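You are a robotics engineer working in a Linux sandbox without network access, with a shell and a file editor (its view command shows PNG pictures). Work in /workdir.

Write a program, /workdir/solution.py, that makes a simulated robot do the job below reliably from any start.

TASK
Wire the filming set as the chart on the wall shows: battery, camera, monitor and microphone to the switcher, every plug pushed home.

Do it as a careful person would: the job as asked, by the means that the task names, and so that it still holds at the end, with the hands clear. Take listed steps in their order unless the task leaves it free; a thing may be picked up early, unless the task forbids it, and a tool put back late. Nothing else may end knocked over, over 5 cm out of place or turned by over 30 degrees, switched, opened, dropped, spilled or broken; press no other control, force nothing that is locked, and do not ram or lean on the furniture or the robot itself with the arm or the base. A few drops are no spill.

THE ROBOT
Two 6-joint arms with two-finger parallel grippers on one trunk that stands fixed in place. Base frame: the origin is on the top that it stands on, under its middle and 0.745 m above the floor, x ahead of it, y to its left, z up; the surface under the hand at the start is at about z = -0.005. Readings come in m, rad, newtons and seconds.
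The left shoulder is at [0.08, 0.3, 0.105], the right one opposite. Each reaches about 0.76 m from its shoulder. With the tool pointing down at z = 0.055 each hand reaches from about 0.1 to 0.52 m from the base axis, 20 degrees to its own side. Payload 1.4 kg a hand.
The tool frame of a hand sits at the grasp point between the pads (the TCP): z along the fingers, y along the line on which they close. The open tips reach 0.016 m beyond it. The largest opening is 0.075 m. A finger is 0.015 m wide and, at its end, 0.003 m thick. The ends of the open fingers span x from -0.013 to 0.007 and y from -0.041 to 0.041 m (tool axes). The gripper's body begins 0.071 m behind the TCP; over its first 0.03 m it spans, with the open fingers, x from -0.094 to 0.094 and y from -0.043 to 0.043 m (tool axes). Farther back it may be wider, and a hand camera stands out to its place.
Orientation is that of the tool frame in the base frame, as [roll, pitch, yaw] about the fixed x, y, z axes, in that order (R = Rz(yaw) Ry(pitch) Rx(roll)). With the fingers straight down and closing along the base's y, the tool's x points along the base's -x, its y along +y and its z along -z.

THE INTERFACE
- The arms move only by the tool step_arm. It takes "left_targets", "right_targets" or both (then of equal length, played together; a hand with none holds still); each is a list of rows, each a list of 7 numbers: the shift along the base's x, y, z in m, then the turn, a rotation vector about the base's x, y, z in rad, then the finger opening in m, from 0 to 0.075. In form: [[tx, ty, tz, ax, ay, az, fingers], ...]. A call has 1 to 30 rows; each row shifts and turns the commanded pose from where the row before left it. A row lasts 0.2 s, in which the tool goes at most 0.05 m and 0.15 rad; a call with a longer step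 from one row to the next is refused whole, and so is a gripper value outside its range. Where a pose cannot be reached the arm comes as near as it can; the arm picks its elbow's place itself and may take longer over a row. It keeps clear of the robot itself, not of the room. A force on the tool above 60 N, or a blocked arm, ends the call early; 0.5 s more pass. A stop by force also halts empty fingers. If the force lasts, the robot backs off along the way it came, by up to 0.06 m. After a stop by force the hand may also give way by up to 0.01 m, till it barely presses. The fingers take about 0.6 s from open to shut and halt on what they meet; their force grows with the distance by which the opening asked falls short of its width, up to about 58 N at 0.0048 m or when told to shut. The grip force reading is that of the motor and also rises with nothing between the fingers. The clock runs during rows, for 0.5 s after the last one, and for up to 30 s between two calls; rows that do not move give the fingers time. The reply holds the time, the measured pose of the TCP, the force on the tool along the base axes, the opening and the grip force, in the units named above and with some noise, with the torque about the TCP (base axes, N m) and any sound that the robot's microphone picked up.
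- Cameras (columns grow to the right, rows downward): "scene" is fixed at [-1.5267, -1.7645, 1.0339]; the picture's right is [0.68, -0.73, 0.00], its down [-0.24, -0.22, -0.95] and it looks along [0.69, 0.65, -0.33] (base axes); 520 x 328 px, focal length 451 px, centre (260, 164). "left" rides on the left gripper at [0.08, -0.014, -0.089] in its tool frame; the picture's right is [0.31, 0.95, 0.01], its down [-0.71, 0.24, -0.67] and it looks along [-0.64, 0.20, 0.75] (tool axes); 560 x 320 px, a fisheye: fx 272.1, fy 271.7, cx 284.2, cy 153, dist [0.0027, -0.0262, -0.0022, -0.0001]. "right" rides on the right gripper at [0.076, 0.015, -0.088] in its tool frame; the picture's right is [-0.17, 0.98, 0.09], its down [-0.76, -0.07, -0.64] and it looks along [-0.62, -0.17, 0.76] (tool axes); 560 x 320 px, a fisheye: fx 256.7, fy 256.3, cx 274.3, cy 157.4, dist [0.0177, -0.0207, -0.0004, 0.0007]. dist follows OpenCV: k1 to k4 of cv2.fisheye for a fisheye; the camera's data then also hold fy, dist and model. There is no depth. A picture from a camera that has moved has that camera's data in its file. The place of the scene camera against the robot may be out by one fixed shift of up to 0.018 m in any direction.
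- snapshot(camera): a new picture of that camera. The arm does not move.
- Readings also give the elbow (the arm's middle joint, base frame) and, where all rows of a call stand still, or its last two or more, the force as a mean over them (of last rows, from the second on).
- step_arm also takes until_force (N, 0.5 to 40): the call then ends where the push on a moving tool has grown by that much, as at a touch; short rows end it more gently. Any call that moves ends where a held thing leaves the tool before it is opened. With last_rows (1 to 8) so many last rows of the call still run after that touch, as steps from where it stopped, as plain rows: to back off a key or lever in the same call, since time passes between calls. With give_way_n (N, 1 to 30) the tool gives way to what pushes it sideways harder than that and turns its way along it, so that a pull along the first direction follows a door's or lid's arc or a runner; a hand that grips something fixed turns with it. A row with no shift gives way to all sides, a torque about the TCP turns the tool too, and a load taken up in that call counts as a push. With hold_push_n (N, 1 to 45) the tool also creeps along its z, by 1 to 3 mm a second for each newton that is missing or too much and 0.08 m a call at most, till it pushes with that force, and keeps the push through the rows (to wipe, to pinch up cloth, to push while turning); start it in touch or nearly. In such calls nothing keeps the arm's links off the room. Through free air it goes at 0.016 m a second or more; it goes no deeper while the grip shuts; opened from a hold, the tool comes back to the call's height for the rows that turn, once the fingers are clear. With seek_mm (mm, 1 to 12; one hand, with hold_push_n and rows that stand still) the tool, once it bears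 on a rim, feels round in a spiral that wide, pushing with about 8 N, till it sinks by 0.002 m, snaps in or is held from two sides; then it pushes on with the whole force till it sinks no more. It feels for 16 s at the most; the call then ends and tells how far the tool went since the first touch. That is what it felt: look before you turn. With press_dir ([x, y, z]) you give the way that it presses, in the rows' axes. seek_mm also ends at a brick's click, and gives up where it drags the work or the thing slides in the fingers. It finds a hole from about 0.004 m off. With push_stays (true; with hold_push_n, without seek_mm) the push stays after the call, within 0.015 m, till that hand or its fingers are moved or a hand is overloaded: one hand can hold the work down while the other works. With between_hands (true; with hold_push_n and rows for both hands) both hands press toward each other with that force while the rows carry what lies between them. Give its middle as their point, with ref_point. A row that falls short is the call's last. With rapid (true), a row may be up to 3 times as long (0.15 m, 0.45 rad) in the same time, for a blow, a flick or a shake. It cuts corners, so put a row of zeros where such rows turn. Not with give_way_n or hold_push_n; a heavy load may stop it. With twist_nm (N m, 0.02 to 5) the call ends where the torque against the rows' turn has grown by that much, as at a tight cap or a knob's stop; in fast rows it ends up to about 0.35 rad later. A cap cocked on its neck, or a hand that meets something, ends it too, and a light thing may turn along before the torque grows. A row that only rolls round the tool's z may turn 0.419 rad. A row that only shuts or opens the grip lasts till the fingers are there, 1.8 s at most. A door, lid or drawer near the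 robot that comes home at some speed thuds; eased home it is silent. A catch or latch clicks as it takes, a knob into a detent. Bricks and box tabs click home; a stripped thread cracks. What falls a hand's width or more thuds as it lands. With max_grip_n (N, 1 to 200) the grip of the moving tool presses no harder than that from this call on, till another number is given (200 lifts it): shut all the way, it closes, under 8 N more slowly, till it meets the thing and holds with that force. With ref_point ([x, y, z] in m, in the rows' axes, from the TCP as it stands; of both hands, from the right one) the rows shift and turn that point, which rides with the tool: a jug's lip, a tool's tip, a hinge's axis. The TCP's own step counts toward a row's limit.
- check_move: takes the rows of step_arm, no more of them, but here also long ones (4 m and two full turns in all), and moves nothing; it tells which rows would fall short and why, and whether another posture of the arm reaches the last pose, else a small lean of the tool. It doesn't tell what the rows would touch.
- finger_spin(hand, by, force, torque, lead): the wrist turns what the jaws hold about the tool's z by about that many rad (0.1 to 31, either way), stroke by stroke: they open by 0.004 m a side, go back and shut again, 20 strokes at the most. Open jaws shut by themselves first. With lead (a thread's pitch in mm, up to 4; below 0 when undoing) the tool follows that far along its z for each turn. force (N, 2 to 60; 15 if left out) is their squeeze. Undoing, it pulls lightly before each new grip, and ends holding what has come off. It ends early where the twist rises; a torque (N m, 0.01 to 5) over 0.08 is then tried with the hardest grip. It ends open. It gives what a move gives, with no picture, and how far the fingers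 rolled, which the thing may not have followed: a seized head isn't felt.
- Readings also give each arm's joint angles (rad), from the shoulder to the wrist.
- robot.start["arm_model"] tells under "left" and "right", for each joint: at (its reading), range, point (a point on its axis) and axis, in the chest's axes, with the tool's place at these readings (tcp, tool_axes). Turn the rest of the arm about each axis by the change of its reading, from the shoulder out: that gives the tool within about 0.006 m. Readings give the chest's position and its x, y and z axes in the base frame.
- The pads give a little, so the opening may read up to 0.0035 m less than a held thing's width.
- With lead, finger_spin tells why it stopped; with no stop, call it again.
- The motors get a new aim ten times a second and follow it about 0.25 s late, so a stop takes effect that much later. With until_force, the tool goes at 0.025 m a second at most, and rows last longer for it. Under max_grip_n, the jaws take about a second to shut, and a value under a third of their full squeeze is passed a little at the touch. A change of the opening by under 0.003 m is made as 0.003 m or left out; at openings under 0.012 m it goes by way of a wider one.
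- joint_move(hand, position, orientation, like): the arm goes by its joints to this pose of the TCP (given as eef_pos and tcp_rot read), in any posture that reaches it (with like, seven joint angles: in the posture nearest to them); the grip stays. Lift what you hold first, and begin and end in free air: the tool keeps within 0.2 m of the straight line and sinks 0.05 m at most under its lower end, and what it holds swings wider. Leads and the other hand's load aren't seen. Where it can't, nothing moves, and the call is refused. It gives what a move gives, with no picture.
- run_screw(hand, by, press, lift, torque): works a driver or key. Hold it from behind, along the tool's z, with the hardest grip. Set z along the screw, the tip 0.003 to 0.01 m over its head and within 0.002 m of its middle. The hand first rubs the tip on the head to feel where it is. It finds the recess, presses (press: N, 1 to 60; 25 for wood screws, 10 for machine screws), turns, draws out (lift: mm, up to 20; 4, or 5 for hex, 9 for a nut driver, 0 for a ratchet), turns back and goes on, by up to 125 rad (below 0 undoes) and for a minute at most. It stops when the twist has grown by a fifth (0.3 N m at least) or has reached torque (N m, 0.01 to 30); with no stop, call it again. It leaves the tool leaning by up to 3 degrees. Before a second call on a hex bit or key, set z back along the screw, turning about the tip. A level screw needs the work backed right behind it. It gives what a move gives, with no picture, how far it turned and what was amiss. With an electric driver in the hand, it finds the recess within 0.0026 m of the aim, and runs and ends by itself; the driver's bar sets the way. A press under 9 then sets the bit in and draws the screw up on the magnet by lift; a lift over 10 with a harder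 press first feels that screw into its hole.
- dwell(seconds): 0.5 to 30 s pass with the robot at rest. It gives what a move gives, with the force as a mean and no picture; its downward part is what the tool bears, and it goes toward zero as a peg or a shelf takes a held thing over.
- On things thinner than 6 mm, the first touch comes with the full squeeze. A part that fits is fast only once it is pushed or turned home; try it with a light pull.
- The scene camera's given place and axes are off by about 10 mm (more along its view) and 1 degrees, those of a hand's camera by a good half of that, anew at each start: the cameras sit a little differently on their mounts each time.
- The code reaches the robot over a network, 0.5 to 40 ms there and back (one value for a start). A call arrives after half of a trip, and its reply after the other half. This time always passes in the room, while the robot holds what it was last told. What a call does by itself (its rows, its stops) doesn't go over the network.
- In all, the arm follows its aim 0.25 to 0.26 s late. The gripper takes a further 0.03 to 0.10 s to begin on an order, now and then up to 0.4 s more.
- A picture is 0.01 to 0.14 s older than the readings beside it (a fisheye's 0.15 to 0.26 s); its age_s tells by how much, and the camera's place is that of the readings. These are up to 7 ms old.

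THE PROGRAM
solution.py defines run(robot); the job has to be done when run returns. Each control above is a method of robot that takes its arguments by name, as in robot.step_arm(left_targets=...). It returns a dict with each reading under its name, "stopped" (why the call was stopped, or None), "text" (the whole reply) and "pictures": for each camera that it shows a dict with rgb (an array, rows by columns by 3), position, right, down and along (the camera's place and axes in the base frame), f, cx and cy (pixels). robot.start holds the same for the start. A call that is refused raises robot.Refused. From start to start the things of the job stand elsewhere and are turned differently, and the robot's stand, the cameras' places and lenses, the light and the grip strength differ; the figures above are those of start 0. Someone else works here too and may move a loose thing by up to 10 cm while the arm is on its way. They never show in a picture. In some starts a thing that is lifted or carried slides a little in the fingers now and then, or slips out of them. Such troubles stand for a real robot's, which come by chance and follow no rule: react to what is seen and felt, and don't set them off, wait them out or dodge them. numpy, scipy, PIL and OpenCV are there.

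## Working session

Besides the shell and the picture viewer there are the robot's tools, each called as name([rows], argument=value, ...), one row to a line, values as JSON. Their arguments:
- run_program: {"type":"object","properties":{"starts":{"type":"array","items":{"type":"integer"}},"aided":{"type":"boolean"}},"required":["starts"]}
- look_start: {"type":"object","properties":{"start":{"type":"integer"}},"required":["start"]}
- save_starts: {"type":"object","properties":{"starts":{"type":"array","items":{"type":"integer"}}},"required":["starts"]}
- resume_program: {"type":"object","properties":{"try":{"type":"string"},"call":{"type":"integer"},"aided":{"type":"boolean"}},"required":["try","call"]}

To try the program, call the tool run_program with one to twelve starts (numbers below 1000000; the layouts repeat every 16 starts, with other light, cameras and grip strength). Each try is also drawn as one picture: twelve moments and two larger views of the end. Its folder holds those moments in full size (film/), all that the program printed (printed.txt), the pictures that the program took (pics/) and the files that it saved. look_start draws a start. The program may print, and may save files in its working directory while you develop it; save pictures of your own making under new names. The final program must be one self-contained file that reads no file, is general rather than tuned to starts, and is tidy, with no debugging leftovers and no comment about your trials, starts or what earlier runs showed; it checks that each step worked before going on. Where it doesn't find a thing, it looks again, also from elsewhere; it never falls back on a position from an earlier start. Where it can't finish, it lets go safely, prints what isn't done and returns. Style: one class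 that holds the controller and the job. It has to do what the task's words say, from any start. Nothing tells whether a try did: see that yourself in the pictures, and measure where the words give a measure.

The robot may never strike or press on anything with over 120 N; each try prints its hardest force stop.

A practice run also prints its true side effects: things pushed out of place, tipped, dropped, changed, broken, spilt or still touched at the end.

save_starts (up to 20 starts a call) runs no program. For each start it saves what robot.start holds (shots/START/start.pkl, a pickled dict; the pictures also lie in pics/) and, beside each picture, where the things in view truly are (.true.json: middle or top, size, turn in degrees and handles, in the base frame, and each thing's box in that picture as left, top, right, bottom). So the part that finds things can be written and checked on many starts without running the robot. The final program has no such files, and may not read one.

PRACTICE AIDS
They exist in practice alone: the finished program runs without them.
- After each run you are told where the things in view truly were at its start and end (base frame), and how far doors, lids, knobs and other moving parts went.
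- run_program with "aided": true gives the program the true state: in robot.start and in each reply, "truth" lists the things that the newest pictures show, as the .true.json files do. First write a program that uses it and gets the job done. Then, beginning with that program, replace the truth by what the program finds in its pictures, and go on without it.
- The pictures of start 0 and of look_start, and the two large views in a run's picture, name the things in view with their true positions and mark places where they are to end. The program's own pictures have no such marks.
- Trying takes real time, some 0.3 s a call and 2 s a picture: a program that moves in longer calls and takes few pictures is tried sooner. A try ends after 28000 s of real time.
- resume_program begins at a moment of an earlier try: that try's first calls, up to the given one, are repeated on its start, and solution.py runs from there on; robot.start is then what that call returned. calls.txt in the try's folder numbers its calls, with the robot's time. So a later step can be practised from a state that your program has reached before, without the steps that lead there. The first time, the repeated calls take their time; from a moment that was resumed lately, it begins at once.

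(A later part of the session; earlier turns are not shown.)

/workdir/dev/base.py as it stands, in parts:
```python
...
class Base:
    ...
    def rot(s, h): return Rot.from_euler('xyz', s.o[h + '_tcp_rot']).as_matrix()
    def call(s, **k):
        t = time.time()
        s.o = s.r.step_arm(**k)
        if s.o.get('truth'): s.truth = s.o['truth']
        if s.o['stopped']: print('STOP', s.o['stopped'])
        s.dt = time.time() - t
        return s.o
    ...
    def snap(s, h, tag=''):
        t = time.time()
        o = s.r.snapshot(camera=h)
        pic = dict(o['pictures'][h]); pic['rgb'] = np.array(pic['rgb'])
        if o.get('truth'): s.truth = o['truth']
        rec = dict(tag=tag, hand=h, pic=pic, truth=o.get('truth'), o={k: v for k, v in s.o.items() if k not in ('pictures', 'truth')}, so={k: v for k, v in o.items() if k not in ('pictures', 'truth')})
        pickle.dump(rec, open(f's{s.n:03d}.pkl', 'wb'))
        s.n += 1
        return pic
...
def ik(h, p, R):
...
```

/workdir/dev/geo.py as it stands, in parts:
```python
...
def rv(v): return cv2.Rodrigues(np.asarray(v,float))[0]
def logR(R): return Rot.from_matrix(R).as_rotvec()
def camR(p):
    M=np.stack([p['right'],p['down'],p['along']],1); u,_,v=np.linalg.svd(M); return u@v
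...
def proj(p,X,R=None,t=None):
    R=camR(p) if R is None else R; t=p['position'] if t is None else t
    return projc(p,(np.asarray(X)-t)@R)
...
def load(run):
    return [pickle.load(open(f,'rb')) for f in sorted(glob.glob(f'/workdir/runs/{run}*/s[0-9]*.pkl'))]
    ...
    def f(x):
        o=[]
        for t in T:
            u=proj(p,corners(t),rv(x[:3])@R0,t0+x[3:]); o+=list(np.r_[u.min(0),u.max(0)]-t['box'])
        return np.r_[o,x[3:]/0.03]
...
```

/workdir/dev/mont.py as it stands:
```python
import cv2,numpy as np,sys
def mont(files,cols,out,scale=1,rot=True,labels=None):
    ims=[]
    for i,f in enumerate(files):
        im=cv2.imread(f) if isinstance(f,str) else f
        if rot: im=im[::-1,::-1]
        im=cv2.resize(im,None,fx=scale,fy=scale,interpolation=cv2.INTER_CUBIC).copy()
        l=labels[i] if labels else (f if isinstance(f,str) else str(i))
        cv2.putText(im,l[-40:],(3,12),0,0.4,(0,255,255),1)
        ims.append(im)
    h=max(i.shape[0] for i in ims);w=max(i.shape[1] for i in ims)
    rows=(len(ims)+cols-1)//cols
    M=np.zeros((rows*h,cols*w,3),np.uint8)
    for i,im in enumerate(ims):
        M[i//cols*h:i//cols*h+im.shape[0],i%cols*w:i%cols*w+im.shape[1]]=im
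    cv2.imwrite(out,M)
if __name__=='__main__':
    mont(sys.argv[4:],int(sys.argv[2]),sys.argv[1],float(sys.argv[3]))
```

View /workdir/view/a.png

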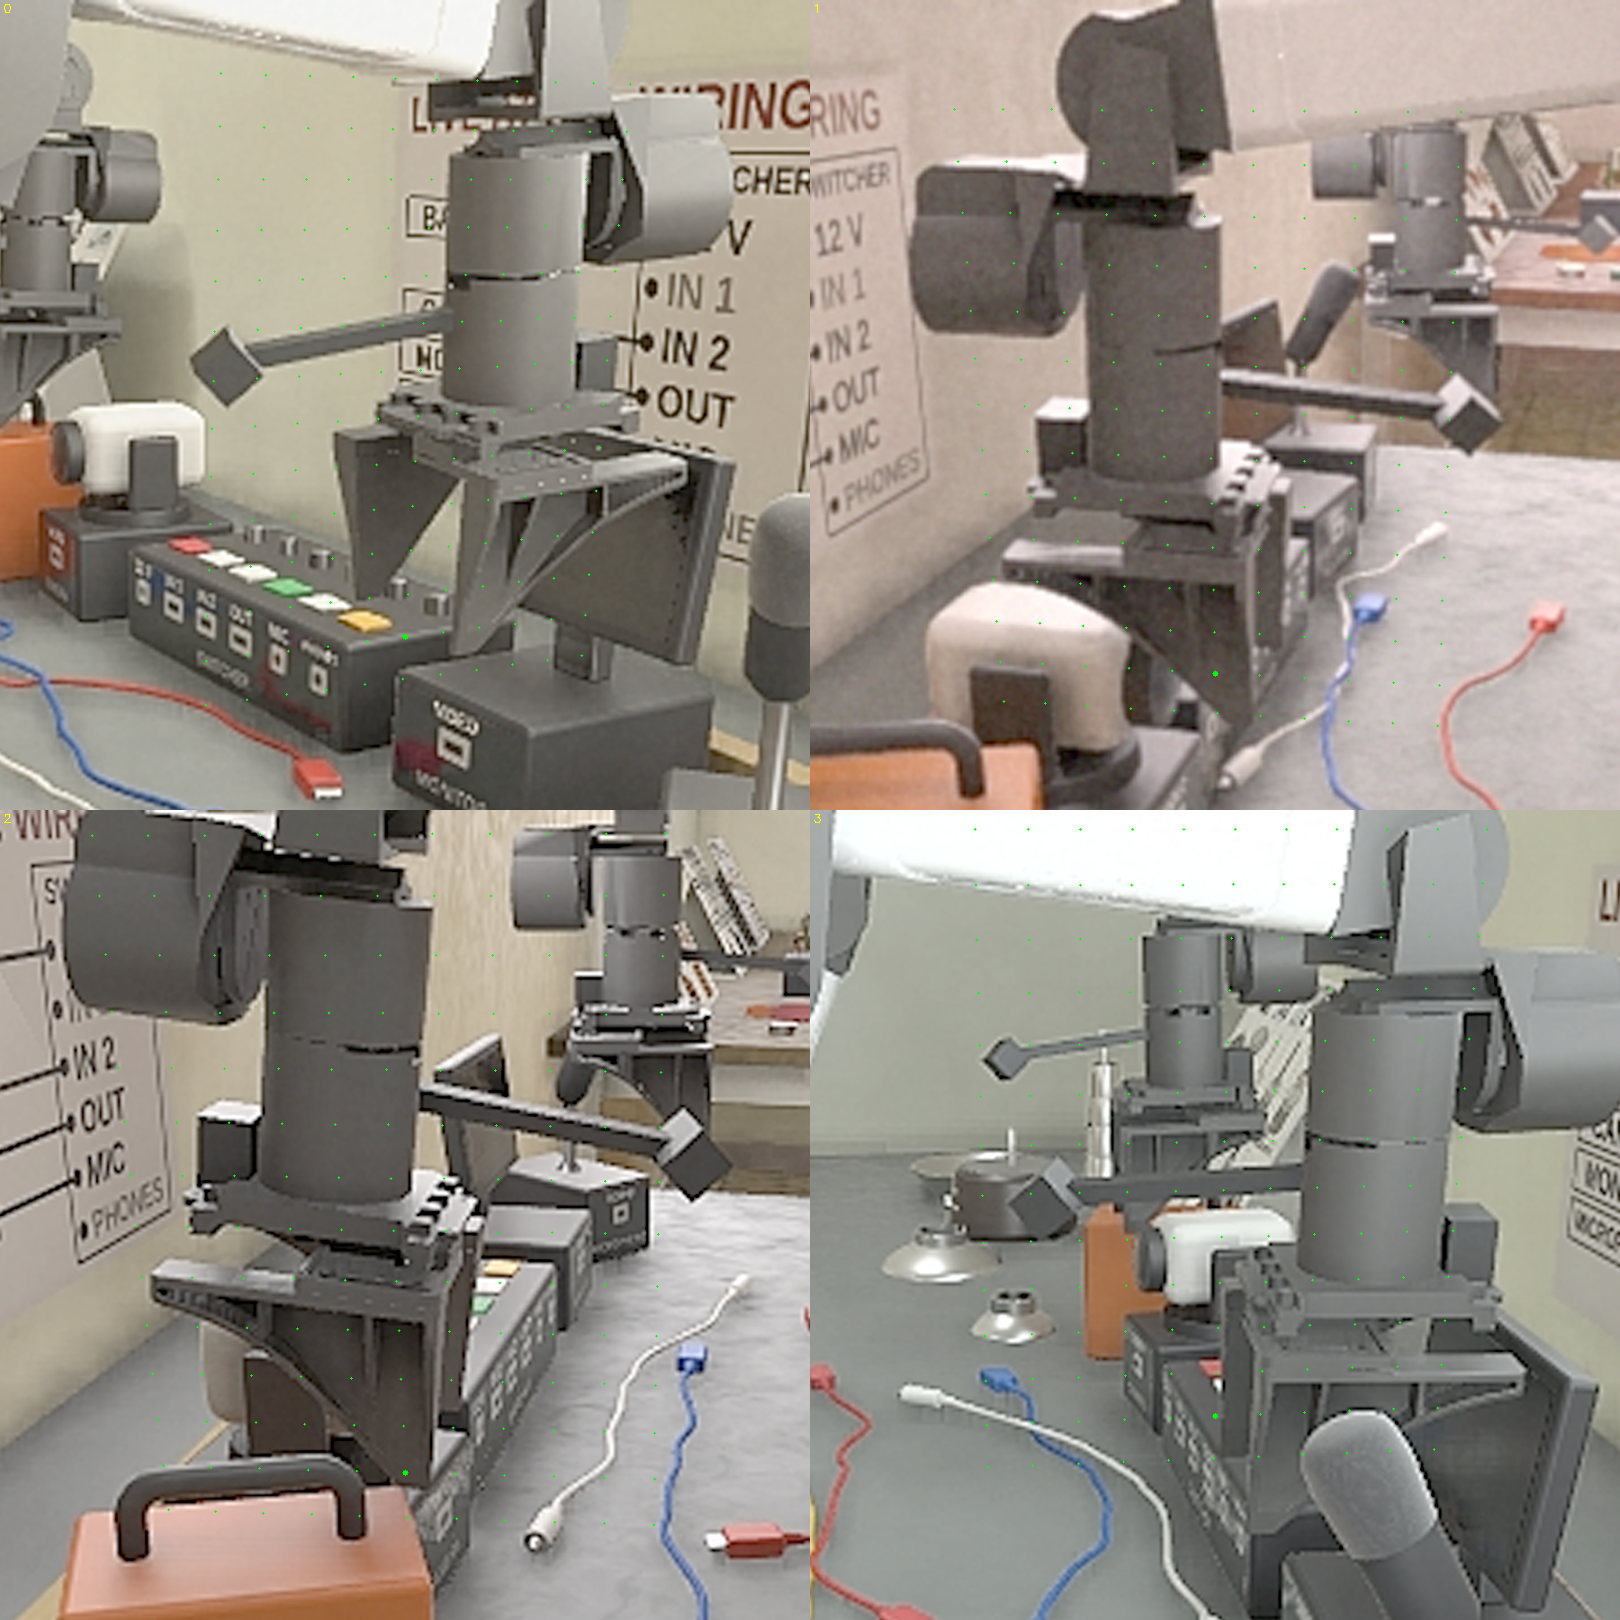

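```bash
cd /workdir; python3 - <<'E'
s=open('dev/base.py').read()
s=s.replace("if s.o.get('truth'): s.truth = s.o['truth']","s.merge(s.o)").replace("if o.get('truth'): s.truth = o['truth']","s.merge(o)")
s=s.replace("    def call(","""    def merge(s, o):
        new = o.get('truth') or []; names = {t['name'] for t in new}
        s.truth = [t for t in (s.truth or []) if t['name'] not in names] + new
    def call(""")
open('dev/base.py','w').write(s)
import sys; sys.path.insert(0,'dev')
from geo import *
from mont import mont
L=load('004_start6')
print([(i,r['tag'][:3]) for i,r in enumerate(L)])
idx=[1,9,13,18,19,20,21,26,31]
mont([L[i]['pic']['rgb'][50:220,150:410,::-1] for i in idx],3,'view/a.png',2,labels=[str(i) for i in idx])
E
```

```text
[(0, 'sur'), (1, 'swi'), (2, 'swi'), (3, 'swi'), (4, 'swi'), (5, 'swi'), (6, 'swi'), (7, 'swi'), (8, 'swi'), (9, 'cam'), (10, 'cam'), (11, 'cam'), (12, 'cam'), (13, 'bat'), (14, 'bat'), (15, 'bat'), (16, 'bat'), (17, 'sur'), (18, 'swi'), (19, 'swi'), (20, 'swi'), (21, 'swi'), (22, 'swi'), (23, 'swi'), (24, 'swi'), (25, 'swi'), (26, 'mon'), (27, 'mon'), (28, 'mon'), (29, 'mon'), (30, 'mon'), (31, 'mic'), (32, 'mic'), (33, 'mic'), (34, 'mic')]
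```

View /workdir/view/a.png

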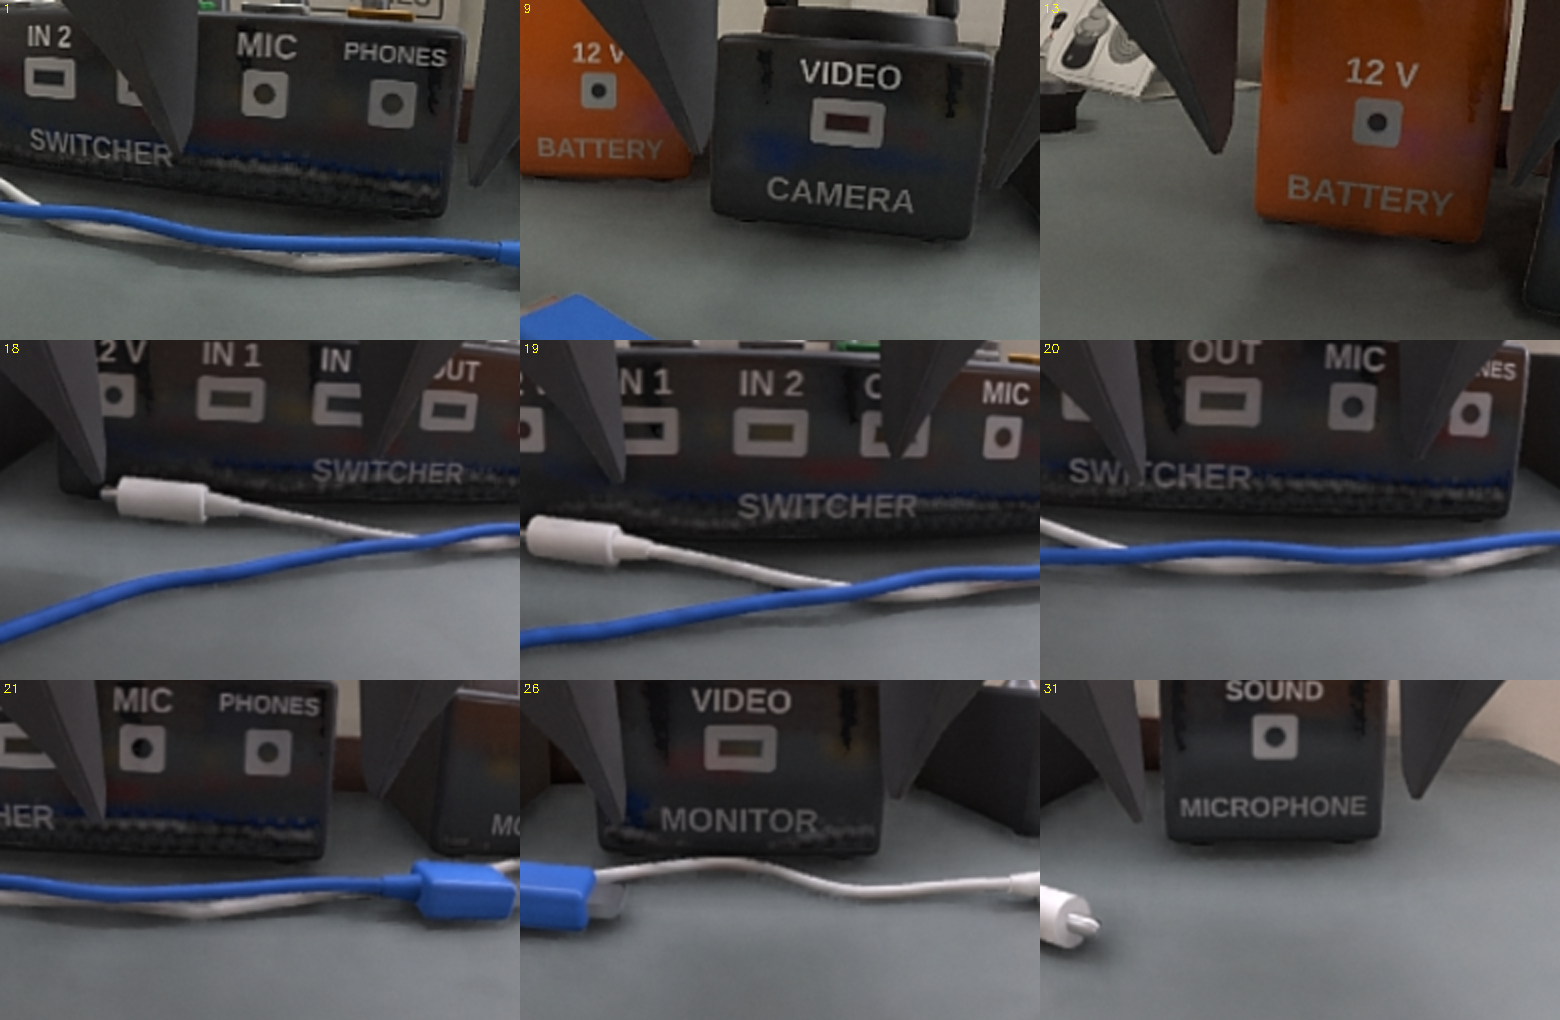

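```bash
cd /workdir; cat >> dev/geo.py <<'E'
def alltruth(L):
    T={}
    for r in L:
        for t in r['truth'] or []: T.setdefault(t['name'],t)
    return T
def face(t):
    a=np.radians(t['yaw']+90); f=np.array([np.cos(a),np.sin(a),0]); c=np.array(t['centre'])-f*t['size'][1]/2; c[2]=t['foot_top_z'][0]
    return c,a,f,np.array([-f[1],f[0],0])
def rectify(p,R,t,c,l,us,vs):
    U,V=np.meshgrid(us,vs); X=c-U[...,None]*l+V[...,None]*[0,0,1.]
    uv=proj(p,X,R,t).astype(np.float32)
    return cv2.remap(p['rgb'],uv[...,0],uv[...,1],cv2.INTER_CUBIC)
E
python3 - <<'E'
import sys; sys.path.insert(0,'dev')
from geo import *
from mont import mont
L=load('004_start6');T=alltruth(L)
for n in ('switcher','camera','battery','monitor','microphone','yellow plug'): print(n,T[n]['size'])
T2=alltruth(load('004_start12'))
for n in ('switcher','camera','battery','monitor','yellow plug'): print(n,T2[n]['size'])
ims=[]
def one(i,n,w):
    p=L[i]['pic'];c,a,f,l=face(T[n])
    im=rectify(p,camR(p),p['position'],c,l,np.arange(-w,w,0.2)*1e-3,np.arange(95,-15,-0.2)*1e-3)
    im=(255*(im/255.)**0.7).astype(np.uint8)[...,::-1]
    return im
M=np.vstack([one(7,'switcher',150),one(24,'switcher',150)])
cv2.imwrite('view/a.png',M)
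E
```

```text
switcher [0.264, 0.127, 0.082]
camera [0.098, 0.127, 0.152]
battery [0.083, 0.127, 0.154]
monitor [0.161, 0.127, 0.202]
microphone [0.083, 0.127, 0.218]
yellow plug [0.014, 0.014, 0.072]
switcher [0.25, 0.12, 0.078]
camera [0.092, 0.12, 0.144]
battery [0.079, 0.12, 0.146]
monitor [0.153, 0.12, 0.191]
yellow plug [0.013, 0.013, 0.068]
```

View /workdir/view/a.png

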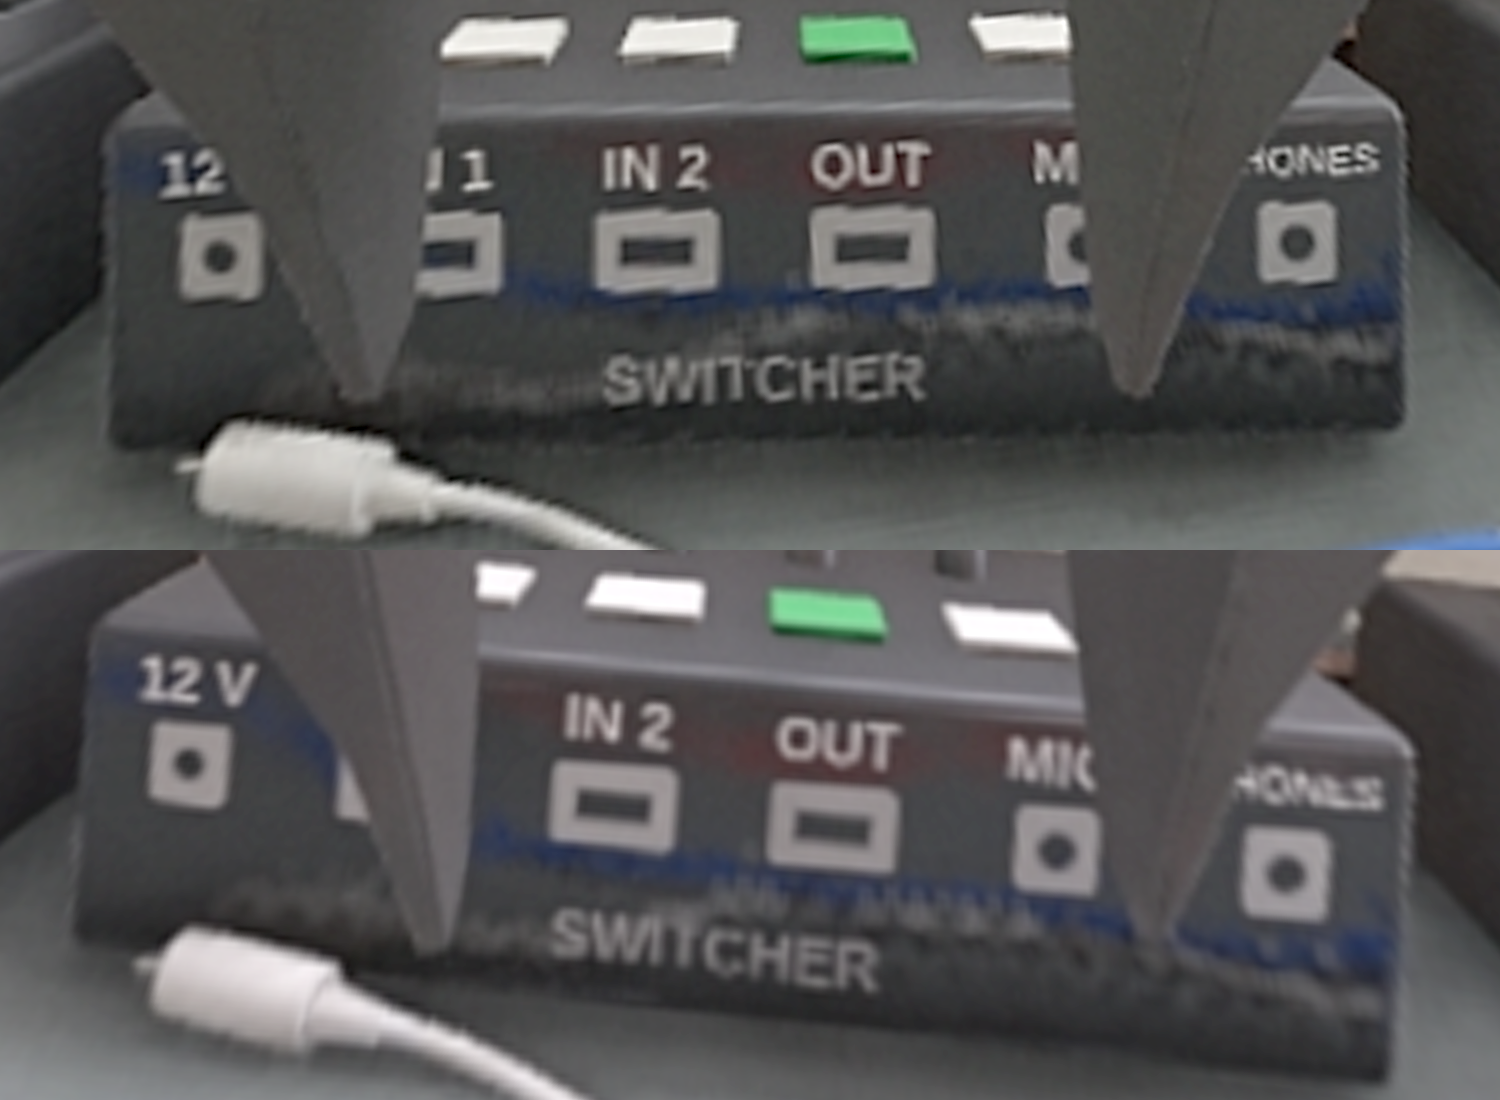

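```bash
cd /workdir; cat > dev/faces.py <<'E'
from geo import *
ADV = dict(zip('ABCDEHIMNOPRSTUVWY12 ', (722,722,722,722,667,722,278,833,722,778,667,722,667,611,722,667,944,667,556,556,278)))
# u to the right, v up from the socket row (mm)
FACES = {
 'switcher': dict(w=254, sockets=[(-105,'dc','12 V',12),(-63,'video','IN 1',12),(-21,'video','IN 2',12),(21,'video','OUT',11.5),(63,'jack','MIC',12),(105,'jack','PHONES',8.4)], name=('SWITCHER',11.8)),
 'battery': dict(w=80, sockets=[(0,'dc','12 V',12)], name=('BATTERY',12)),
 'camera': dict(w=94, sockets=[(0,'video','VIDEO',11)], name=('CAMERA',11.6)),
 'monitor': dict(w=100, sockets=[(0,'video','VIDEO',11)], name=('MONITOR',11.6)),
 'microphone': dict(w=80, sockets=[(0,'jack','SOUND',9.6)], name=('MICROPHONE',9.7)),
}
RES=8
def glyph(ch,w,h,th):
    big=np.zeros((400,400),np.uint8); cv2.putText(big,ch,(40,340),cv2.FONT_HERSHEY_SIMPLEX,10,255,1)
    ys,xs=np.nonzero(big); out=np.zeros((h,w),np.uint8)
    X=(xs-xs.min())/max(np.ptp(xs),1)*(w-th)+th/2 if ch!='I' else np.full(len(xs),w/2); Y=(ys-ys.min())/np.ptp(ys)*(h-th)+th/2
    out[Y.astype(int),X.astype(int)]=255
    return cv2.dilate(out,cv2.getStructuringElement(cv2.MORPH_ELLIPSE,(th|1,th|1)))
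def draw(name):
    F=FACES[name]; W=F['w']+40; im=np.zeros((100*RES,W*RES),np.float32); marks=[]
    P=lambda u,v:(int(round((u+W/2)*RES)),int(round((50-v)*RES)))
    def text(s,u,v,em,val,tag):
        x=u-sum(ADV[c] for c in s)*em/2000; h=0.7*em; spans=[]
        for c in s:
            a=ADV[c]*em/1000
            if c!=' ':
                b=em*(0.01 if c in 'AVWYT' else 0.055)
                x0,y0=P(x+b,v+h/2); x1,y1=P(x+a-b,v-h/2)
                im[y0:y1,x0:x1]=glyph(c,x1-x0,y1-y0,int(0.135*em*RES))/255*val; spans.append((x,x+a))
            x+=a
        for g in np.array_split(np.array(spans),max(1,len(spans)//2)):
            marks.append(((g[0,0]+g[-1,1])/2,v,(g[-1,1]-g[0,0])/2+0.5,h/2+2,tag))
    for u,kind,lab,em in F['sockets']:
        hw=12 if kind=='video' else 8
        (x0,y0),(x1,y1)=P(u-hw,8),P(u+hw,-8); im[y0:y1,x0:x1]=0.8
        if kind=='video': (x0,y0),(x1,y1)=P(u-7.3,2.8),P(u+7.3,-2.8); im[y0:y1,x0:x1]=0
        else: cv2.circle(im,P(u,0),int((3 if kind=='dc' else 3.5)*RES),0,-1)
        marks.append((u,0,hw+2.5,10.5,'bezel'))
        text(lab,u,15.8,em,1,lab)
    text(F['name'][0],0,-25.3,F['name'][1],0.55,F['name'][0])
    return im,marks
TEX={n:draw(n) for n in FACES}
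def facepts(dev,u,v,d=0):
    c,a,k=dev; u=np.asarray(u,float)[...,None];v=np.asarray(v,float)[...,None];d=np.asarray(d,float)[...,None]
    return c+k*1e-3*(u*np.array([np.sin(a),-np.cos(a),0])+v*np.array([0,0,1.])-d*np.array([np.cos(a),np.sin(a),0]))
def grey(p):
    if 'g' not in p: p['g']=cv2.GaussianBlur(p['rgb'].astype(np.float32),(0,0),0.5).min(2)
    return p['g']
def rect(p,R,t,name,dev,step,rot=0,sc=1,off=(0,0),pad=0):
    W=FACES[name]['w']+40
    U,V=np.meshgrid(np.arange(-W/2-pad+step/2,W/2+pad,step),np.arange(50+pad-step/2,-50-pad,-step))
    U,V=sc*(U*np.cos(rot)-V*np.sin(rot))+off[0],sc*(U*np.sin(rot)+V*np.cos(rot))+off[1]
    uv=proj(p,facepts(dev,U,V),R,t).astype(np.float32)
    return cv2.remap(grey(p),uv[...,0],uv[...,1],cv2.INTER_CUBIC),uv
def tmpl(name,uv,step):
    cy,cx=uv.shape[0]//2,uv.shape[1]//2
    su=np.linalg.norm(uv[cy,cx+1]-uv[cy,cx]);sv=np.linalg.norm(uv[cy+1,cx]-uv[cy,cx])
    T=cv2.resize(TEX[name][0],None,fx=1/(RES*step),fy=1/(RES*step),interpolation=cv2.INTER_AREA)
    return cv2.GaussianBlur(T,(0,0),sigmaX=min(6,1.0/su),sigmaY=min(6,1.0/sv)),min(su,sv)/step
def patches(p,name,I,uv,step,win,thr=0.75):
    T,dens=tmpl(name,uv,step); W=FACES[name]['w']+40; out=[]; w=int(win/step)
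    for i,(u,v,hw,hh,tag) in enumerate(TEX[name][1]):
        x0,x1=int((u-hw+W/2)/step),int((u+hw+W/2)/step)+1;y0,y1=int((50-v-hh)/step),int((50-v+hh)/step)+1
        r=cv2.matchTemplate(I[y0-w:y1+w,x0-w:x1+w],T[y0:y1,x0:x1],cv2.TM_CCOEFF_NORMED)
        y,x=np.unravel_index(r.argmax(),r.shape)
        if r[y,x]<thr or min(x,y)==0 or max(x,y)==2*w: continue
        dx=(r[y,x+1]-r[y,x-1])/(2*(2*r[y,x]-r[y,x+1]-r[y,x-1])+1e-9);dy=(r[y+1,x]-r[y-1,x])/(2*(2*r[y,x]-r[y+1,x]-r[y-1,x])+1e-9)
        X=(u+W/2)/step-.5+x+dx-w;Y=(50-v)/step-.5+y+dy-w
        px=[cv2.getRectSubPix(np.ascontiguousarray(uv[...,j]),(1,1),(float(X),float(Y)))[0,0] for j in(0,1)]
        out.append((i,u,v,px[0],px[1],r[y,x],dens))
    return np.array(out).reshape(-1,7)
def hp(I,s): return I-cv2.GaussianBlur(I,(0,0),s)
def coarse(p,R,t,name,dev):
    best=(-1,)
    for rot in np.radians([-6,-3,0,3,6]):
        for sc in (0.92,1,1.08):
            I,uv=rect(p,R,t,name,dev,1,rot,sc,pad=24); T,_=tmpl(name,uv,1)
            H=hp(I,4); H=H/np.sqrt(cv2.GaussianBlur(H*H,(0,0),8)+9)
            r=cv2.matchTemplate(H,hp(T,4)[26:-16,22:-22],cv2.TM_CCOEFF_NORMED)
            y,x=np.unravel_index(r.argmax(),r.shape); du,dv=x-46,-(y-50)
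            if r[y,x]>best[0]: best=(r[y,x],rot,sc,(sc*(du*np.cos(rot)-dv*np.sin(rot)),sc*(du*np.sin(rot)+dv*np.cos(rot))))
    return best
def solve(p,R0,t0,X,px):
    f=lambda x:np.r_[(proj(p,X,rv(x[:3])@R0,t0+x[3:])-px).ravel()/0.3,x[:3]/0.05,x[3:]/0.02]
    r=least_squares(f,np.zeros(6),loss='soft_l1',x_scale=0.01); return rv(r.x[:3])@R0,t0+r.x[3:]
def measure(p,name,dev):
    R0,t0=camR(p),p['position']; c,a,k=dev; d=c-t0
    if d@[np.cos(a),np.sin(a),0]/np.linalg.norm(d)<0.4 or np.linalg.norm(d)>0.45: return
    u=proj(p,c)
    if not(-30<u[0]<590 and 0<u[1]<320): return
    b=coarse(p,R0,t0,name,dev)
    if b[0]<0.3: return
    I,uv=rect(p,R0,t0,name,dev,0.5,*b[1:]); m=patches(p,name,I,uv,0.5,4,0.7)
    for it in range(3):
        if len(m)<3: return
        R,t=solve(p,R0,t0,facepts(dev,m[:,1],m[:,2]),m[:,3:5])
        I,uv=rect(p,R,t,name,dev,0.5); m=patches(p,name,I,uv,0.5,2.5)
    if len(m)<3: return
    return m,R,t,b[0]
def truedev(T,n):
    k=T['switcher']['size'][0]/0.254; c,a,f,l=face(T[n]); return (c+[0,0,0.039*k],a,k)
E
cat > dev/t1.py <<'E'
import sys,time; sys.path.insert(0,'dev')
from faces import *
np.set_printoptions(precision=1,suppress=True,linewidth=200)
acc={n:[] for n in FACES}; res={}
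for run in ('004_start6','004_start12','003'):
    L=load(run);T=alltruth(L);out=[]
    for i,r in enumerate(L):
        s=f"{i} {r['hand']} "; ms={}
        for n in FACES:
            if n not in T: continue
            dev=truedev(T,n);o=measure(r['pic'],n,dev)
            if o:
                m,R,t,sc=o; e=proj(r['pic'],facepts(dev,m[:,1],m[:,2]),R,t)-m[:,3:5]
                s+=f"{n[:3]} {sc:.2f} n{len(m)} rms{np.sqrt((e**2).mean()):.2f} | "; ms[n]=m
                if m[0,6]>1.3:
                    I,uv=rect(r['pic'],R,t,n,dev,0.25); acc[n].append(I/np.percentile(I[120:240,120:-120],97))
        out.append(dict(hand=r['hand'],pic={k:v for k,v in r['pic'].items() if k not in('rgb','g')},o=r['o'],m=ms))
        if run=='004_start6' and i%3==0: print(s)
    pickle.dump((out,T),open(f'dev/m_{run}.pkl','wb'))
rows=[]
for ns in (['switcher'],['battery','camera','monitor'],['microphone']):
    A=np.hstack([np.median(acc[n],0)[90:340] for n in ns]);B=np.hstack([cv2.resize(TEX[n][0],None,fx=.5,fy=.5,interpolation=cv2.INTER_AREA)[90:340] for n in ns])
    im=np.clip(np.dstack([A,A,B*.8+.2])*255,0,255).astype(np.uint8); rows.append(np.pad(im,((0,0),(0,1600-im.shape[1]),(0,0))))
cv2.imwrite('view/a.png',np.vstack(rows))
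E
time python3 dev/t1.py
```

```text
0 left swi 0.63 n12 rms0.17 | bat 0.74 n5 rms0.07 | cam 0.76 n6 rms0.12 | mon 0.71 n5 rms0.13 | 
3 left swi 0.47 n14 rms0.25 | bat 0.75 n4 rms0.09 | cam 0.75 n6 rms0.13 | 
6 left swi 0.58 n13 rms0.24 | cam 0.69 n6 rms0.13 | mon 0.69 n6 rms0.12 | 
9 left swi 0.51 n10 rms0.14 | bat 0.75 n5 rms0.12 | cam 0.69 n6 rms0.21 | 
12 left swi 0.53 n17 rms0.16 | cam 0.75 n6 rms0.17 | 
15 left bat 0.72 n5 rms0.16 | cam 0.70 n6 rms0.19 | 
18 right swi 0.58 n14 rms0.24 | bat 0.72 n5 rms0.11 | cam 0.66 n6 rms0.15 | mon 0.73 n6 rms0.14 | 
21 right swi 0.52 n15 rms0.32 | mon 0.68 n6 rms0.15 | mic 0.74 n7 rms0.17 | 
24 right swi 0.59 n15 rms0.34 | bat 0.75 n5 rms0.19 | cam 0.75 n6 rms0.14 | mon 0.76 n6 rms0.18 | 
27 right swi 0.48 n18 rms0.27 | mon 0.64 n6 rms0.16 | mic 0.73 n8 rms0.14 | 
30 right swi 0.42 n11 rms0.30 | mon 0.60 n6 rms0.18 | mic 0.77 n8 rms0.13 | 
33 right mon 0.55 n6 rms0.13 | mic 0.72 n8 rms0.19 | 
real	0m21.434s
user	0m21.406s
sys	0m0.500s
```

View /workdir/view/a.png

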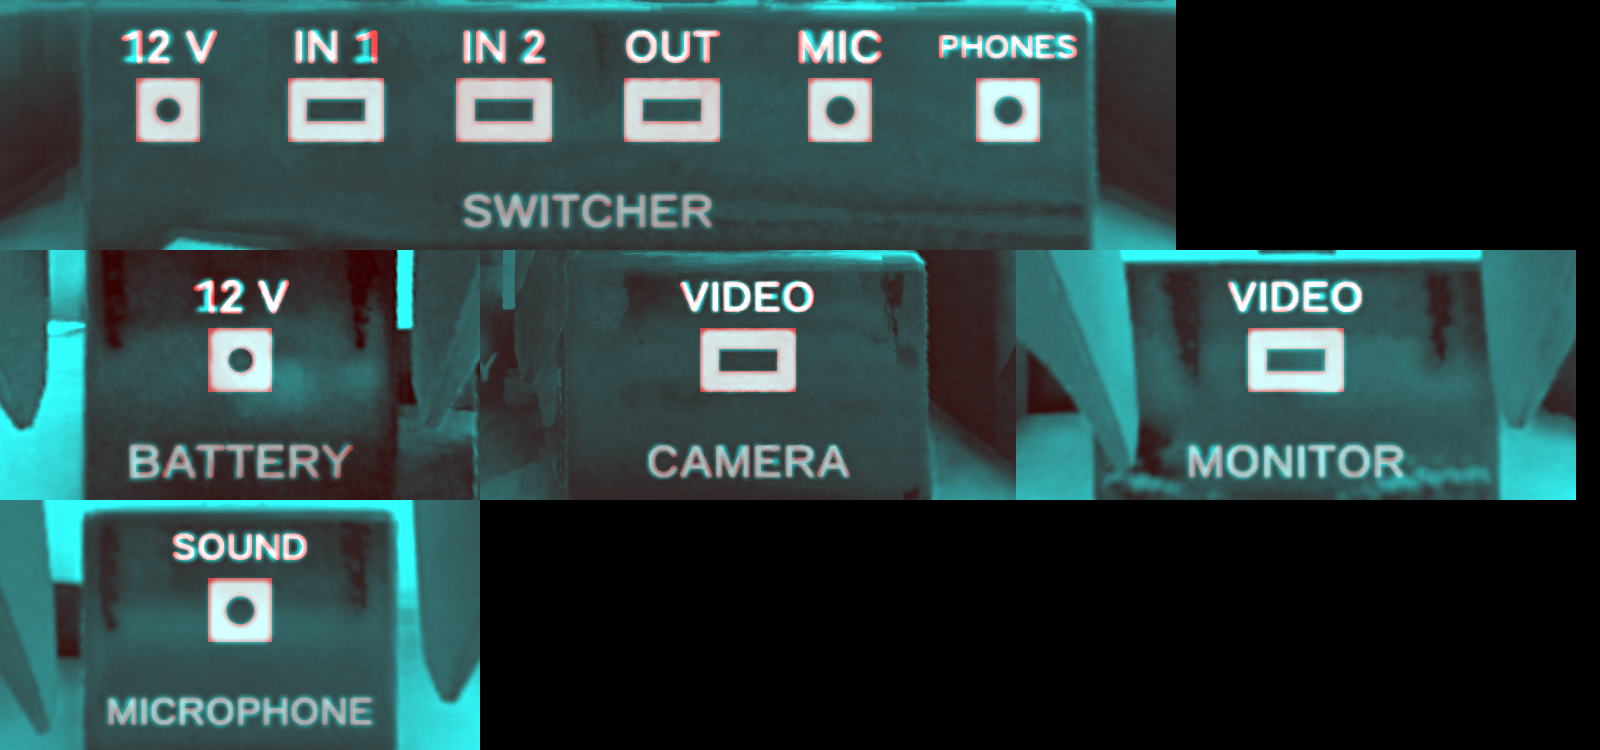

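```bash
cd /workdir; cat >> dev/base.py <<'E'
def fk(h, q):
    rot = lambda v: cv2.Rodrigues(np.array(v, float))[0]
    p = np.array([0.06, 0.3 if h == 'left' else -0.3, 0.105]); R = np.eye(3); P = []; A = []
    for ax, link, a in zip(([0,0,1],[0,1,0],[0,1,0],[0,1,0],[-1,0,0],[0,0,1]), ([0.02,0,0],[0,0,0.264],[-0.06,0,0.245],[0,0,0.0741],[0,0,0],[0.0442,0,0.1662]), q):
        P.append(p); A.append(R @ ax); R = R @ rot(np.array(ax) * a); p = p + R @ link
    return p, R, np.array(P), np.array(A)
E
cat > dev/t2.py <<'E'
import sys,time; sys.path.insert(0,'dev')
from faces import *
from base import ik,fk
from scipy.sparse import lil_matrix
np.set_printoptions(precision=2,suppress=True,linewidth=200)
def prep(run):
    out,T=pickle.load(open(f'dev/m_{run}.pkl','rb')); out=[o for o in out if o['m']]
    for o in out:
        h=o['hand']; o['p']=np.array(o['o'][h+'_eef_pos']); o['R']=Rot.from_euler('xyz',o['o'][h+'_tcp_rot']).as_matrix(); o['q']=ik(h,o['p'],o['R'])
        p,R,o['P'],o['A']=fk(h,o['q']); assert np.abs(p-o['p']).max()<5e-4 and np.abs(R-o['R']).max()<1e-3
        o['Rc']=o['R'].T@camR(o['pic']); o['tc']=o['R'].T@(o['pic']['position']-o['p'])
    return out,T
def fit(run,mode,verbose=False):
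    out,T=prep(run); names=[n for n in FACES if n in T]; D={n:truedev(T,n) for n in names}
    sig=np.r_[[.05]*6,[.01]*3,[.005]*3,[.03 if 'g' in mode else 1e-6]*4,[.003 if 'b' in mode else 1e-7]*3,[.01 if 'b' in mode else 1e-6]*2]; NA=len(sig)
    per=6 if 'p' in mode else 0
    def f(x,split=False):
        r=[];e=[]
        dv={n:(D[n][0]+[x[2*NA+3*i],x[2*NA+3*i+1],x[2*NA+15]],D[n][1]+x[2*NA+3*i+2],D[n][2]) for i,n in enumerate(names)}
        for j,o in enumerate(out):
            a=x[:NA] if o['hand']=='left' else x[NA:2*NA]
            dq=a[:6].copy(); com=o['P'][5]+o['R'][:,2]*0.05
            tau=np.einsum('ij,ij->i',np.cross(com-o['P'],[0,0,-1.]),o['A'])
            dq[1:5]+=a[12:16]*tau[1:5]/[.3,.3,.1,.05]
            if per: dq+=x[2*NA+16+6*j:2*NA+22+6*j]
            p,R,_,_=fk(o['hand'],o['q']+dq); B=rv([a[19],a[20],0]); p=o['P'][0]+B@(p-o['P'][0])+a[16:19]; R=B@R
            Rc=R@rv(a[6:9])@o['Rc'];tc=p+R@(o['tc']+a[9:12]); o['err']=np.r_[(p-o['p'])*1e3,np.degrees(logR(R@o['R'].T))]
            e.append(np.concatenate([(proj(o['pic'],facepts(dv[n],m[:,1],m[:,2]),Rc,tc)-m[:,3:5]).ravel() for n,m in o['m'].items()]))
        if split: return e
        return np.r_[np.concatenate(e)/0.4,x[:NA]/sig,x[NA:2*NA]/sig,x[2*NA:2*NA+15]/np.tile([.0005,.0005,.005],5),x[2*NA+15]/.002,x[2*NA+16:]/0.005]
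    r=least_squares(f,np.zeros(2*NA+16+per*len(out)),loss='soft_l1',x_scale=0.01,max_nfev=12);x=r.x
    e=f(x,True); print(run,mode,'median abs px %.2f rms %.2f'%(np.median(np.abs(np.concatenate(e))),np.sqrt(np.mean(np.concatenate(e)**2))),'dz',x[2*NA+15]*1e3)
    for a in (x[:NA],x[NA:2*NA]): print('  dq',np.degrees(a[:6]),'mount',np.degrees(a[6:9]),a[9:12]*1e3,'g',np.degrees(a[12:16]),'b',a[16:19]*1e3,np.degrees(a[19:]))
    if verbose:
        for j,o in enumerate(out): print(o['hand'][0],o['q'],o['err'],'%.2f'%np.sqrt(np.mean(e[j]**2)),np.degrees(x[2*NA+16+6*j:2*NA+22+6*j]))
if __name__=='__main__':
    for m in ('','g','gb'): fit('004_start6',m)
    fit('004_start6','gbp',True)
E
time python3 dev/t2.py
```

```text
004_start6  median abs px 0.81 rms 2.61 dz 0.23496633344633996
  dq [-0.64  0.57 -0.03 -0.18 -0.6   0.29] mount [-0.01 -0.01  0.23] [ 0.21  7.83 -0.71] g [ 0. -0. -0.  0.] b [-0.  0. -0.] [ 0. -0.]
  dq [-0.14  0.35  0.79  0.89 -1.38 -1.83] mount [ 0.36 -0.15 -1.81] [ 0.83 -1.89 -4.63] g [ 0.  0.  0. -0.] b [0. 0. 0.] [-0. -0.]
004_start6 g median abs px 0.62 rms 2.49 dz -0.4977638464582206
  dq [-0.82  0.17 -0.06 -0.26 -0.55  0.37] mount [-0.02  0.23  0.32] [-1.6   6.04 -1.84] g [ 0.79 -0.14 -0.1   0.05] b [-0.  0.  0.] [ 0. -0.]
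  dq [-0.45  0.26  0.3   1.07 -1.5  -1.88] mount [ 0.14 -0.05 -1.84] [ 2.23 -4.11 -3.86] g [0.1  0.24 0.39 0.2 ] b [ 0.  0. -0.] [ 0. -0.]
004_start6 gb median abs px 0.51 rms 2.37 dz 0.9093416794931567
  dq [-0.08  0.24 -0.24 -0.35 -0.5   0.41] mount [0.26 0.06 0.35] [-0.83  7.01  0.3 ] g [ 0.51 -0.29  0.29 -0.11] b [-4.18  1.61 -0.95] [ 0.42 -0.33]
  dq [ 0.16  0.3   0.45  1.52 -1.59 -1.89] mount [-0.14 -0.04 -1.83] [ 1.5  -5.25 -6.21] g [0.2  0.06 0.13 0.49] b [ 7.54  3.71 -0.16] [ 0.08 -0.06]
004_start6 gbp median abs px 0.34 rms 0.79 dz -1.5421101494219556
  dq [-0.35  0.07 -0.09 -0.12 -0.28  0.4 ] mount [ 0.26 -0.05  0.36] [0.18 5.37 1.28] g [ 0.2  -0.09 -0.03  0.06] b [-1.54  2.93 -1.89] [ 0.27 -0.04]
  dq [ 0.48  0.3   0.68  0.78 -0.75 -1.42] mount [ 0.35 -0.07 -1.4 ] [ 0.28 -2.61 -2.59] g [ 0.08  0.66  0.39 -0.15] b [7.54 0.1  3.5 ] [-0.28 -0.11]
l [-0.71 -0.1   1.79  1.14  0.14 -0.42] [-1.87  1.12 -2.97  0.2   0.14 -0.51] 0.65 [ 0.18 -0.03  0.06  0.08  0.02 -0.12]
l [-0.89  0.39  1.76  0.49  0.45 -0.67] [-4.2  -0.25 -6.33  0.57  0.32 -1.02] 0.51 [-0.13  0.2   0.04 -0.01 -0.04  0.1 ]
l [-0.76  0.25  1.96  0.38  0.39 -0.55] [-3.33  0.65 -5.19  0.55  0.28 -0.9 ] 0.33 [-0.02  0.08  0.1   0.06 -0.    0.09]
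l [-0.62  0.11  2.13  0.3   0.31 -0.42] [-2.    0.18 -3.35  0.39  0.05 -0.89] 0.34 [-0.01  0.02 -0.    0.    0.03  0.09]
l [-0.44  0.03  2.23  0.25  0.2  -0.26] [-1.57  0.78 -2.85  0.39  0.02 -0.8 ] 0.47 [ 0.04 -0.03  0.04  0.05  0.06  0.06]
l [-0.68  0.28  1.72  0.86  0.34 -0.87] [-3.32 -1.42 -4.31  0.12  0.29 -1.  ] 0.35 [-0.19  0.07  0.01 -0.05 -0.14 -0.01]
l [-0.64  0.22  1.81  0.69  0.08 -0.17] [-2.71 -0.72 -3.85  0.23  0.07 -1.06] 0.45 [-0.13  0.03  0.   -0.01 -0.04  0.09]
l [-0.69  0.16  1.77  0.91  0.19 -0.56] [-2.86 -0.51 -3.87  0.18  0.19 -0.98] 0.37 [-0.11  0.05  0.02 -0.02 -0.07  0.05]
l [-0.63  0.25  1.74  0.68  0.25 -0.47] [-2.98 -1.65 -4.07  0.2   0.15 -1.1 ] 0.32 [-0.19  0.05 -0.01 -0.05 -0.11  0.05]
l [-0.01 -0.11  2.36  0.23 -0.06  0.08] [ 0.41  1.13 -0.6   0.32 -0.34 -0.77] 0.40 [ 0.06 -0.12 -0.08 -0.02  0.02  0.02]
l [-0.05 -0.01  2.07  0.67  0.13 -0.27] [-0.2   1.12 -1.9   0.21 -0.06 -0.73] 0.31 [ 0.08 -0.02 -0.01 -0.    0.04 -0.  ]
l [ 0.02 -0.01  2.05  0.7  -0.19  0.43] [ 0.58  0.21 -1.28  0.12 -0.34 -0.88] 0.33 [-0.05 -0.04 -0.08 -0.06 -0.06 -0.  ]
l [ 0.   -0.12  2.07  0.84 -0.04  0.1 ] [ 0.66  1.03 -0.81  0.11 -0.37 -0.73] 0.35 [ 0.06 -0.09 -0.11 -0.05 -0.02 -0.03]
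l [ 0.2   0.07  2.19  0.21  0.06 -0.07] [ 0.3   0.48 -1.46  0.29 -0.07 -0.88] 0.42 [-0.03 -0.06  0.01  0.03 -0.02  0.01]
l [ 0.17  0.16  1.88  0.71  0.18 -0.41] [ 0.11  1.25 -2.04  0.17 -0.   -0.71] 0.38 [ 0.09 -0.   -0.    0.    0.03 -0.01]
l [ 0.23  0.14  1.9   0.67 -0.12  0.27] [ 0.92  0.7  -1.36  0.23 -0.25 -0.86] 0.32 [-0.03 -0.04 -0.06 -0.04 -0.01  0.01]
l [ 0.2   0.04  1.91  0.84  0.03 -0.08] [ 0.46  1.25 -1.67  0.19 -0.14 -0.76] 0.33 [ 0.05 -0.   -0.03 -0.03  0.03  0.  ]
r [ 0.71 -0.09  1.76  1.15 -0.15  0.43] [ 1.76 -7.28 -5.07 -3.1   1.21  1.4 ] 0.84 [-0.15 -0.08 -0.01  0.08 -0.14  0.01]
r [ 1.05  1.15  0.39  1.3  -0.58  1.07] [ -3.07  -7.55 -16.66  -4.95   1.46   1.83] 2.26 [ 0.36  0.61  0.48  0.31  0.19 -0.03]
r [ 1.01  0.83  1.03  0.96 -0.58  1.01] [ 3.28 -4.84 -0.06 -2.7  -0.1   1.36] 2.11 [ 0.01 -0.57 -0.57 -0.3  -0.12 -0.06]
r [ 0.94  0.59  1.45  0.74 -0.57  0.94] [-0.1  -9.08 -7.93 -3.88  0.97  1.41] 0.55 [ 0.03  0.05 -0.01  0.01 -0.03 -0.1 ]
r [ 0.87  0.38  1.76  0.59 -0.54  0.86] [-0.97 -8.71 -7.38 -3.86  1.14  1.54] 0.51 [ 0.12  0.07 -0.04  0.01 -0.05 -0.2 ]
r [ 0.92  0.68  1.13  0.98 -0.26  0.63] [ 3.66 -9.55 -5.68 -3.33  0.4   1.22] 0.80 [-0.32 -0.25 -0.15  0.02 -0.23 -0.12]
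r [ 0.94  0.95  0.64  1.47 -0.43  1.38] [ 1.46 -6.42 -6.23 -3.35  0.95  1.78] 0.49 [ 0.    0.01 -0.01 -0.   -0.06 -0.07]
r [ 0.98  0.76  0.89  1.32 -0.31  1.06] [ 2.34 -7.39 -6.17 -3.29  0.6   1.7 ] 0.48 [-0.05 -0.05 -0.05 -0.01 -0.1  -0.07]
r [ 0.91  0.81  0.87  1.17 -0.44  0.95] [ 1.24 -7.05 -6.33 -3.59  0.79  1.63] 0.59 [ 0.   -0.14 -0.08  0.04 -0.13 -0.2 ]
r [ 0.61  0.03  2.2   0.43 -0.46  0.71] [-2.62 -6.54 -5.85 -3.19  1.82  1.49] 0.57 [ 0.17 -0.03 -0.06 -0.02  0.05 -0.07]
r [ 0.53  0.03  2.02  0.69 -0.17  0.37] [-2.1  -6.52 -6.11 -2.88  1.76  1.56] 0.59 [ 0.01 -0.02 -0.01  0.01 -0.03 -0.09]
r [ 0.57  0.14  1.88  0.93 -0.39  1.1 ] [-2.61 -5.38 -5.3  -2.84  2.08  1.9 ] 0.72 [ 0.19  0.1   0.04 -0.03  0.07 -0.08]
r [ 0.62  0.01  1.93  0.96 -0.26  0.81] [-0.75 -7.02 -4.52 -2.86  1.59  1.65] 0.51 [-0.02 -0.04 -0.03  0.   -0.04 -0.04]
r [ 0.52  0.09  1.92  0.73 -0.35  0.68] [-2.67 -6.27 -6.67 -3.05  2.12  1.5 ] 0.56 [ 0.02  0.01  0.05  0.06 -0.02 -0.08]
r [-0.11 -0.27  2.49  0.26  0.04 -0.04] [-5.99  0.29 -9.24 -1.45  3.16  1.24] 0.80 [ 0.03  0.1   0.18  0.1  -0.03 -0.05]
r [-0.13 -0.16  2.2   0.7   0.17 -0.39] [-5.48  0.16 -7.77 -1.17  3.08  1.44] 0.64 [-0.06  0.19  0.29  0.14 -0.09 -0.03]
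r [-0.05 -0.17  2.21  0.69 -0.14  0.31] [-6.92 -0.42 -8.14 -1.39  3.63  1.55] 1.17 [ 0.02  0.2   0.37  0.21 -0.02 -0.06]
r [-0.11 -0.27  2.19  0.87  0.02 -0.05] [-4.77  0.46 -6.45 -1.08  3.19  1.74] 0.49 [ 0.11  0.15  0.27  0.16  0.04 -0.05]
real	0m40.183s
user	0m45.382s
sys	0m0.076s
```

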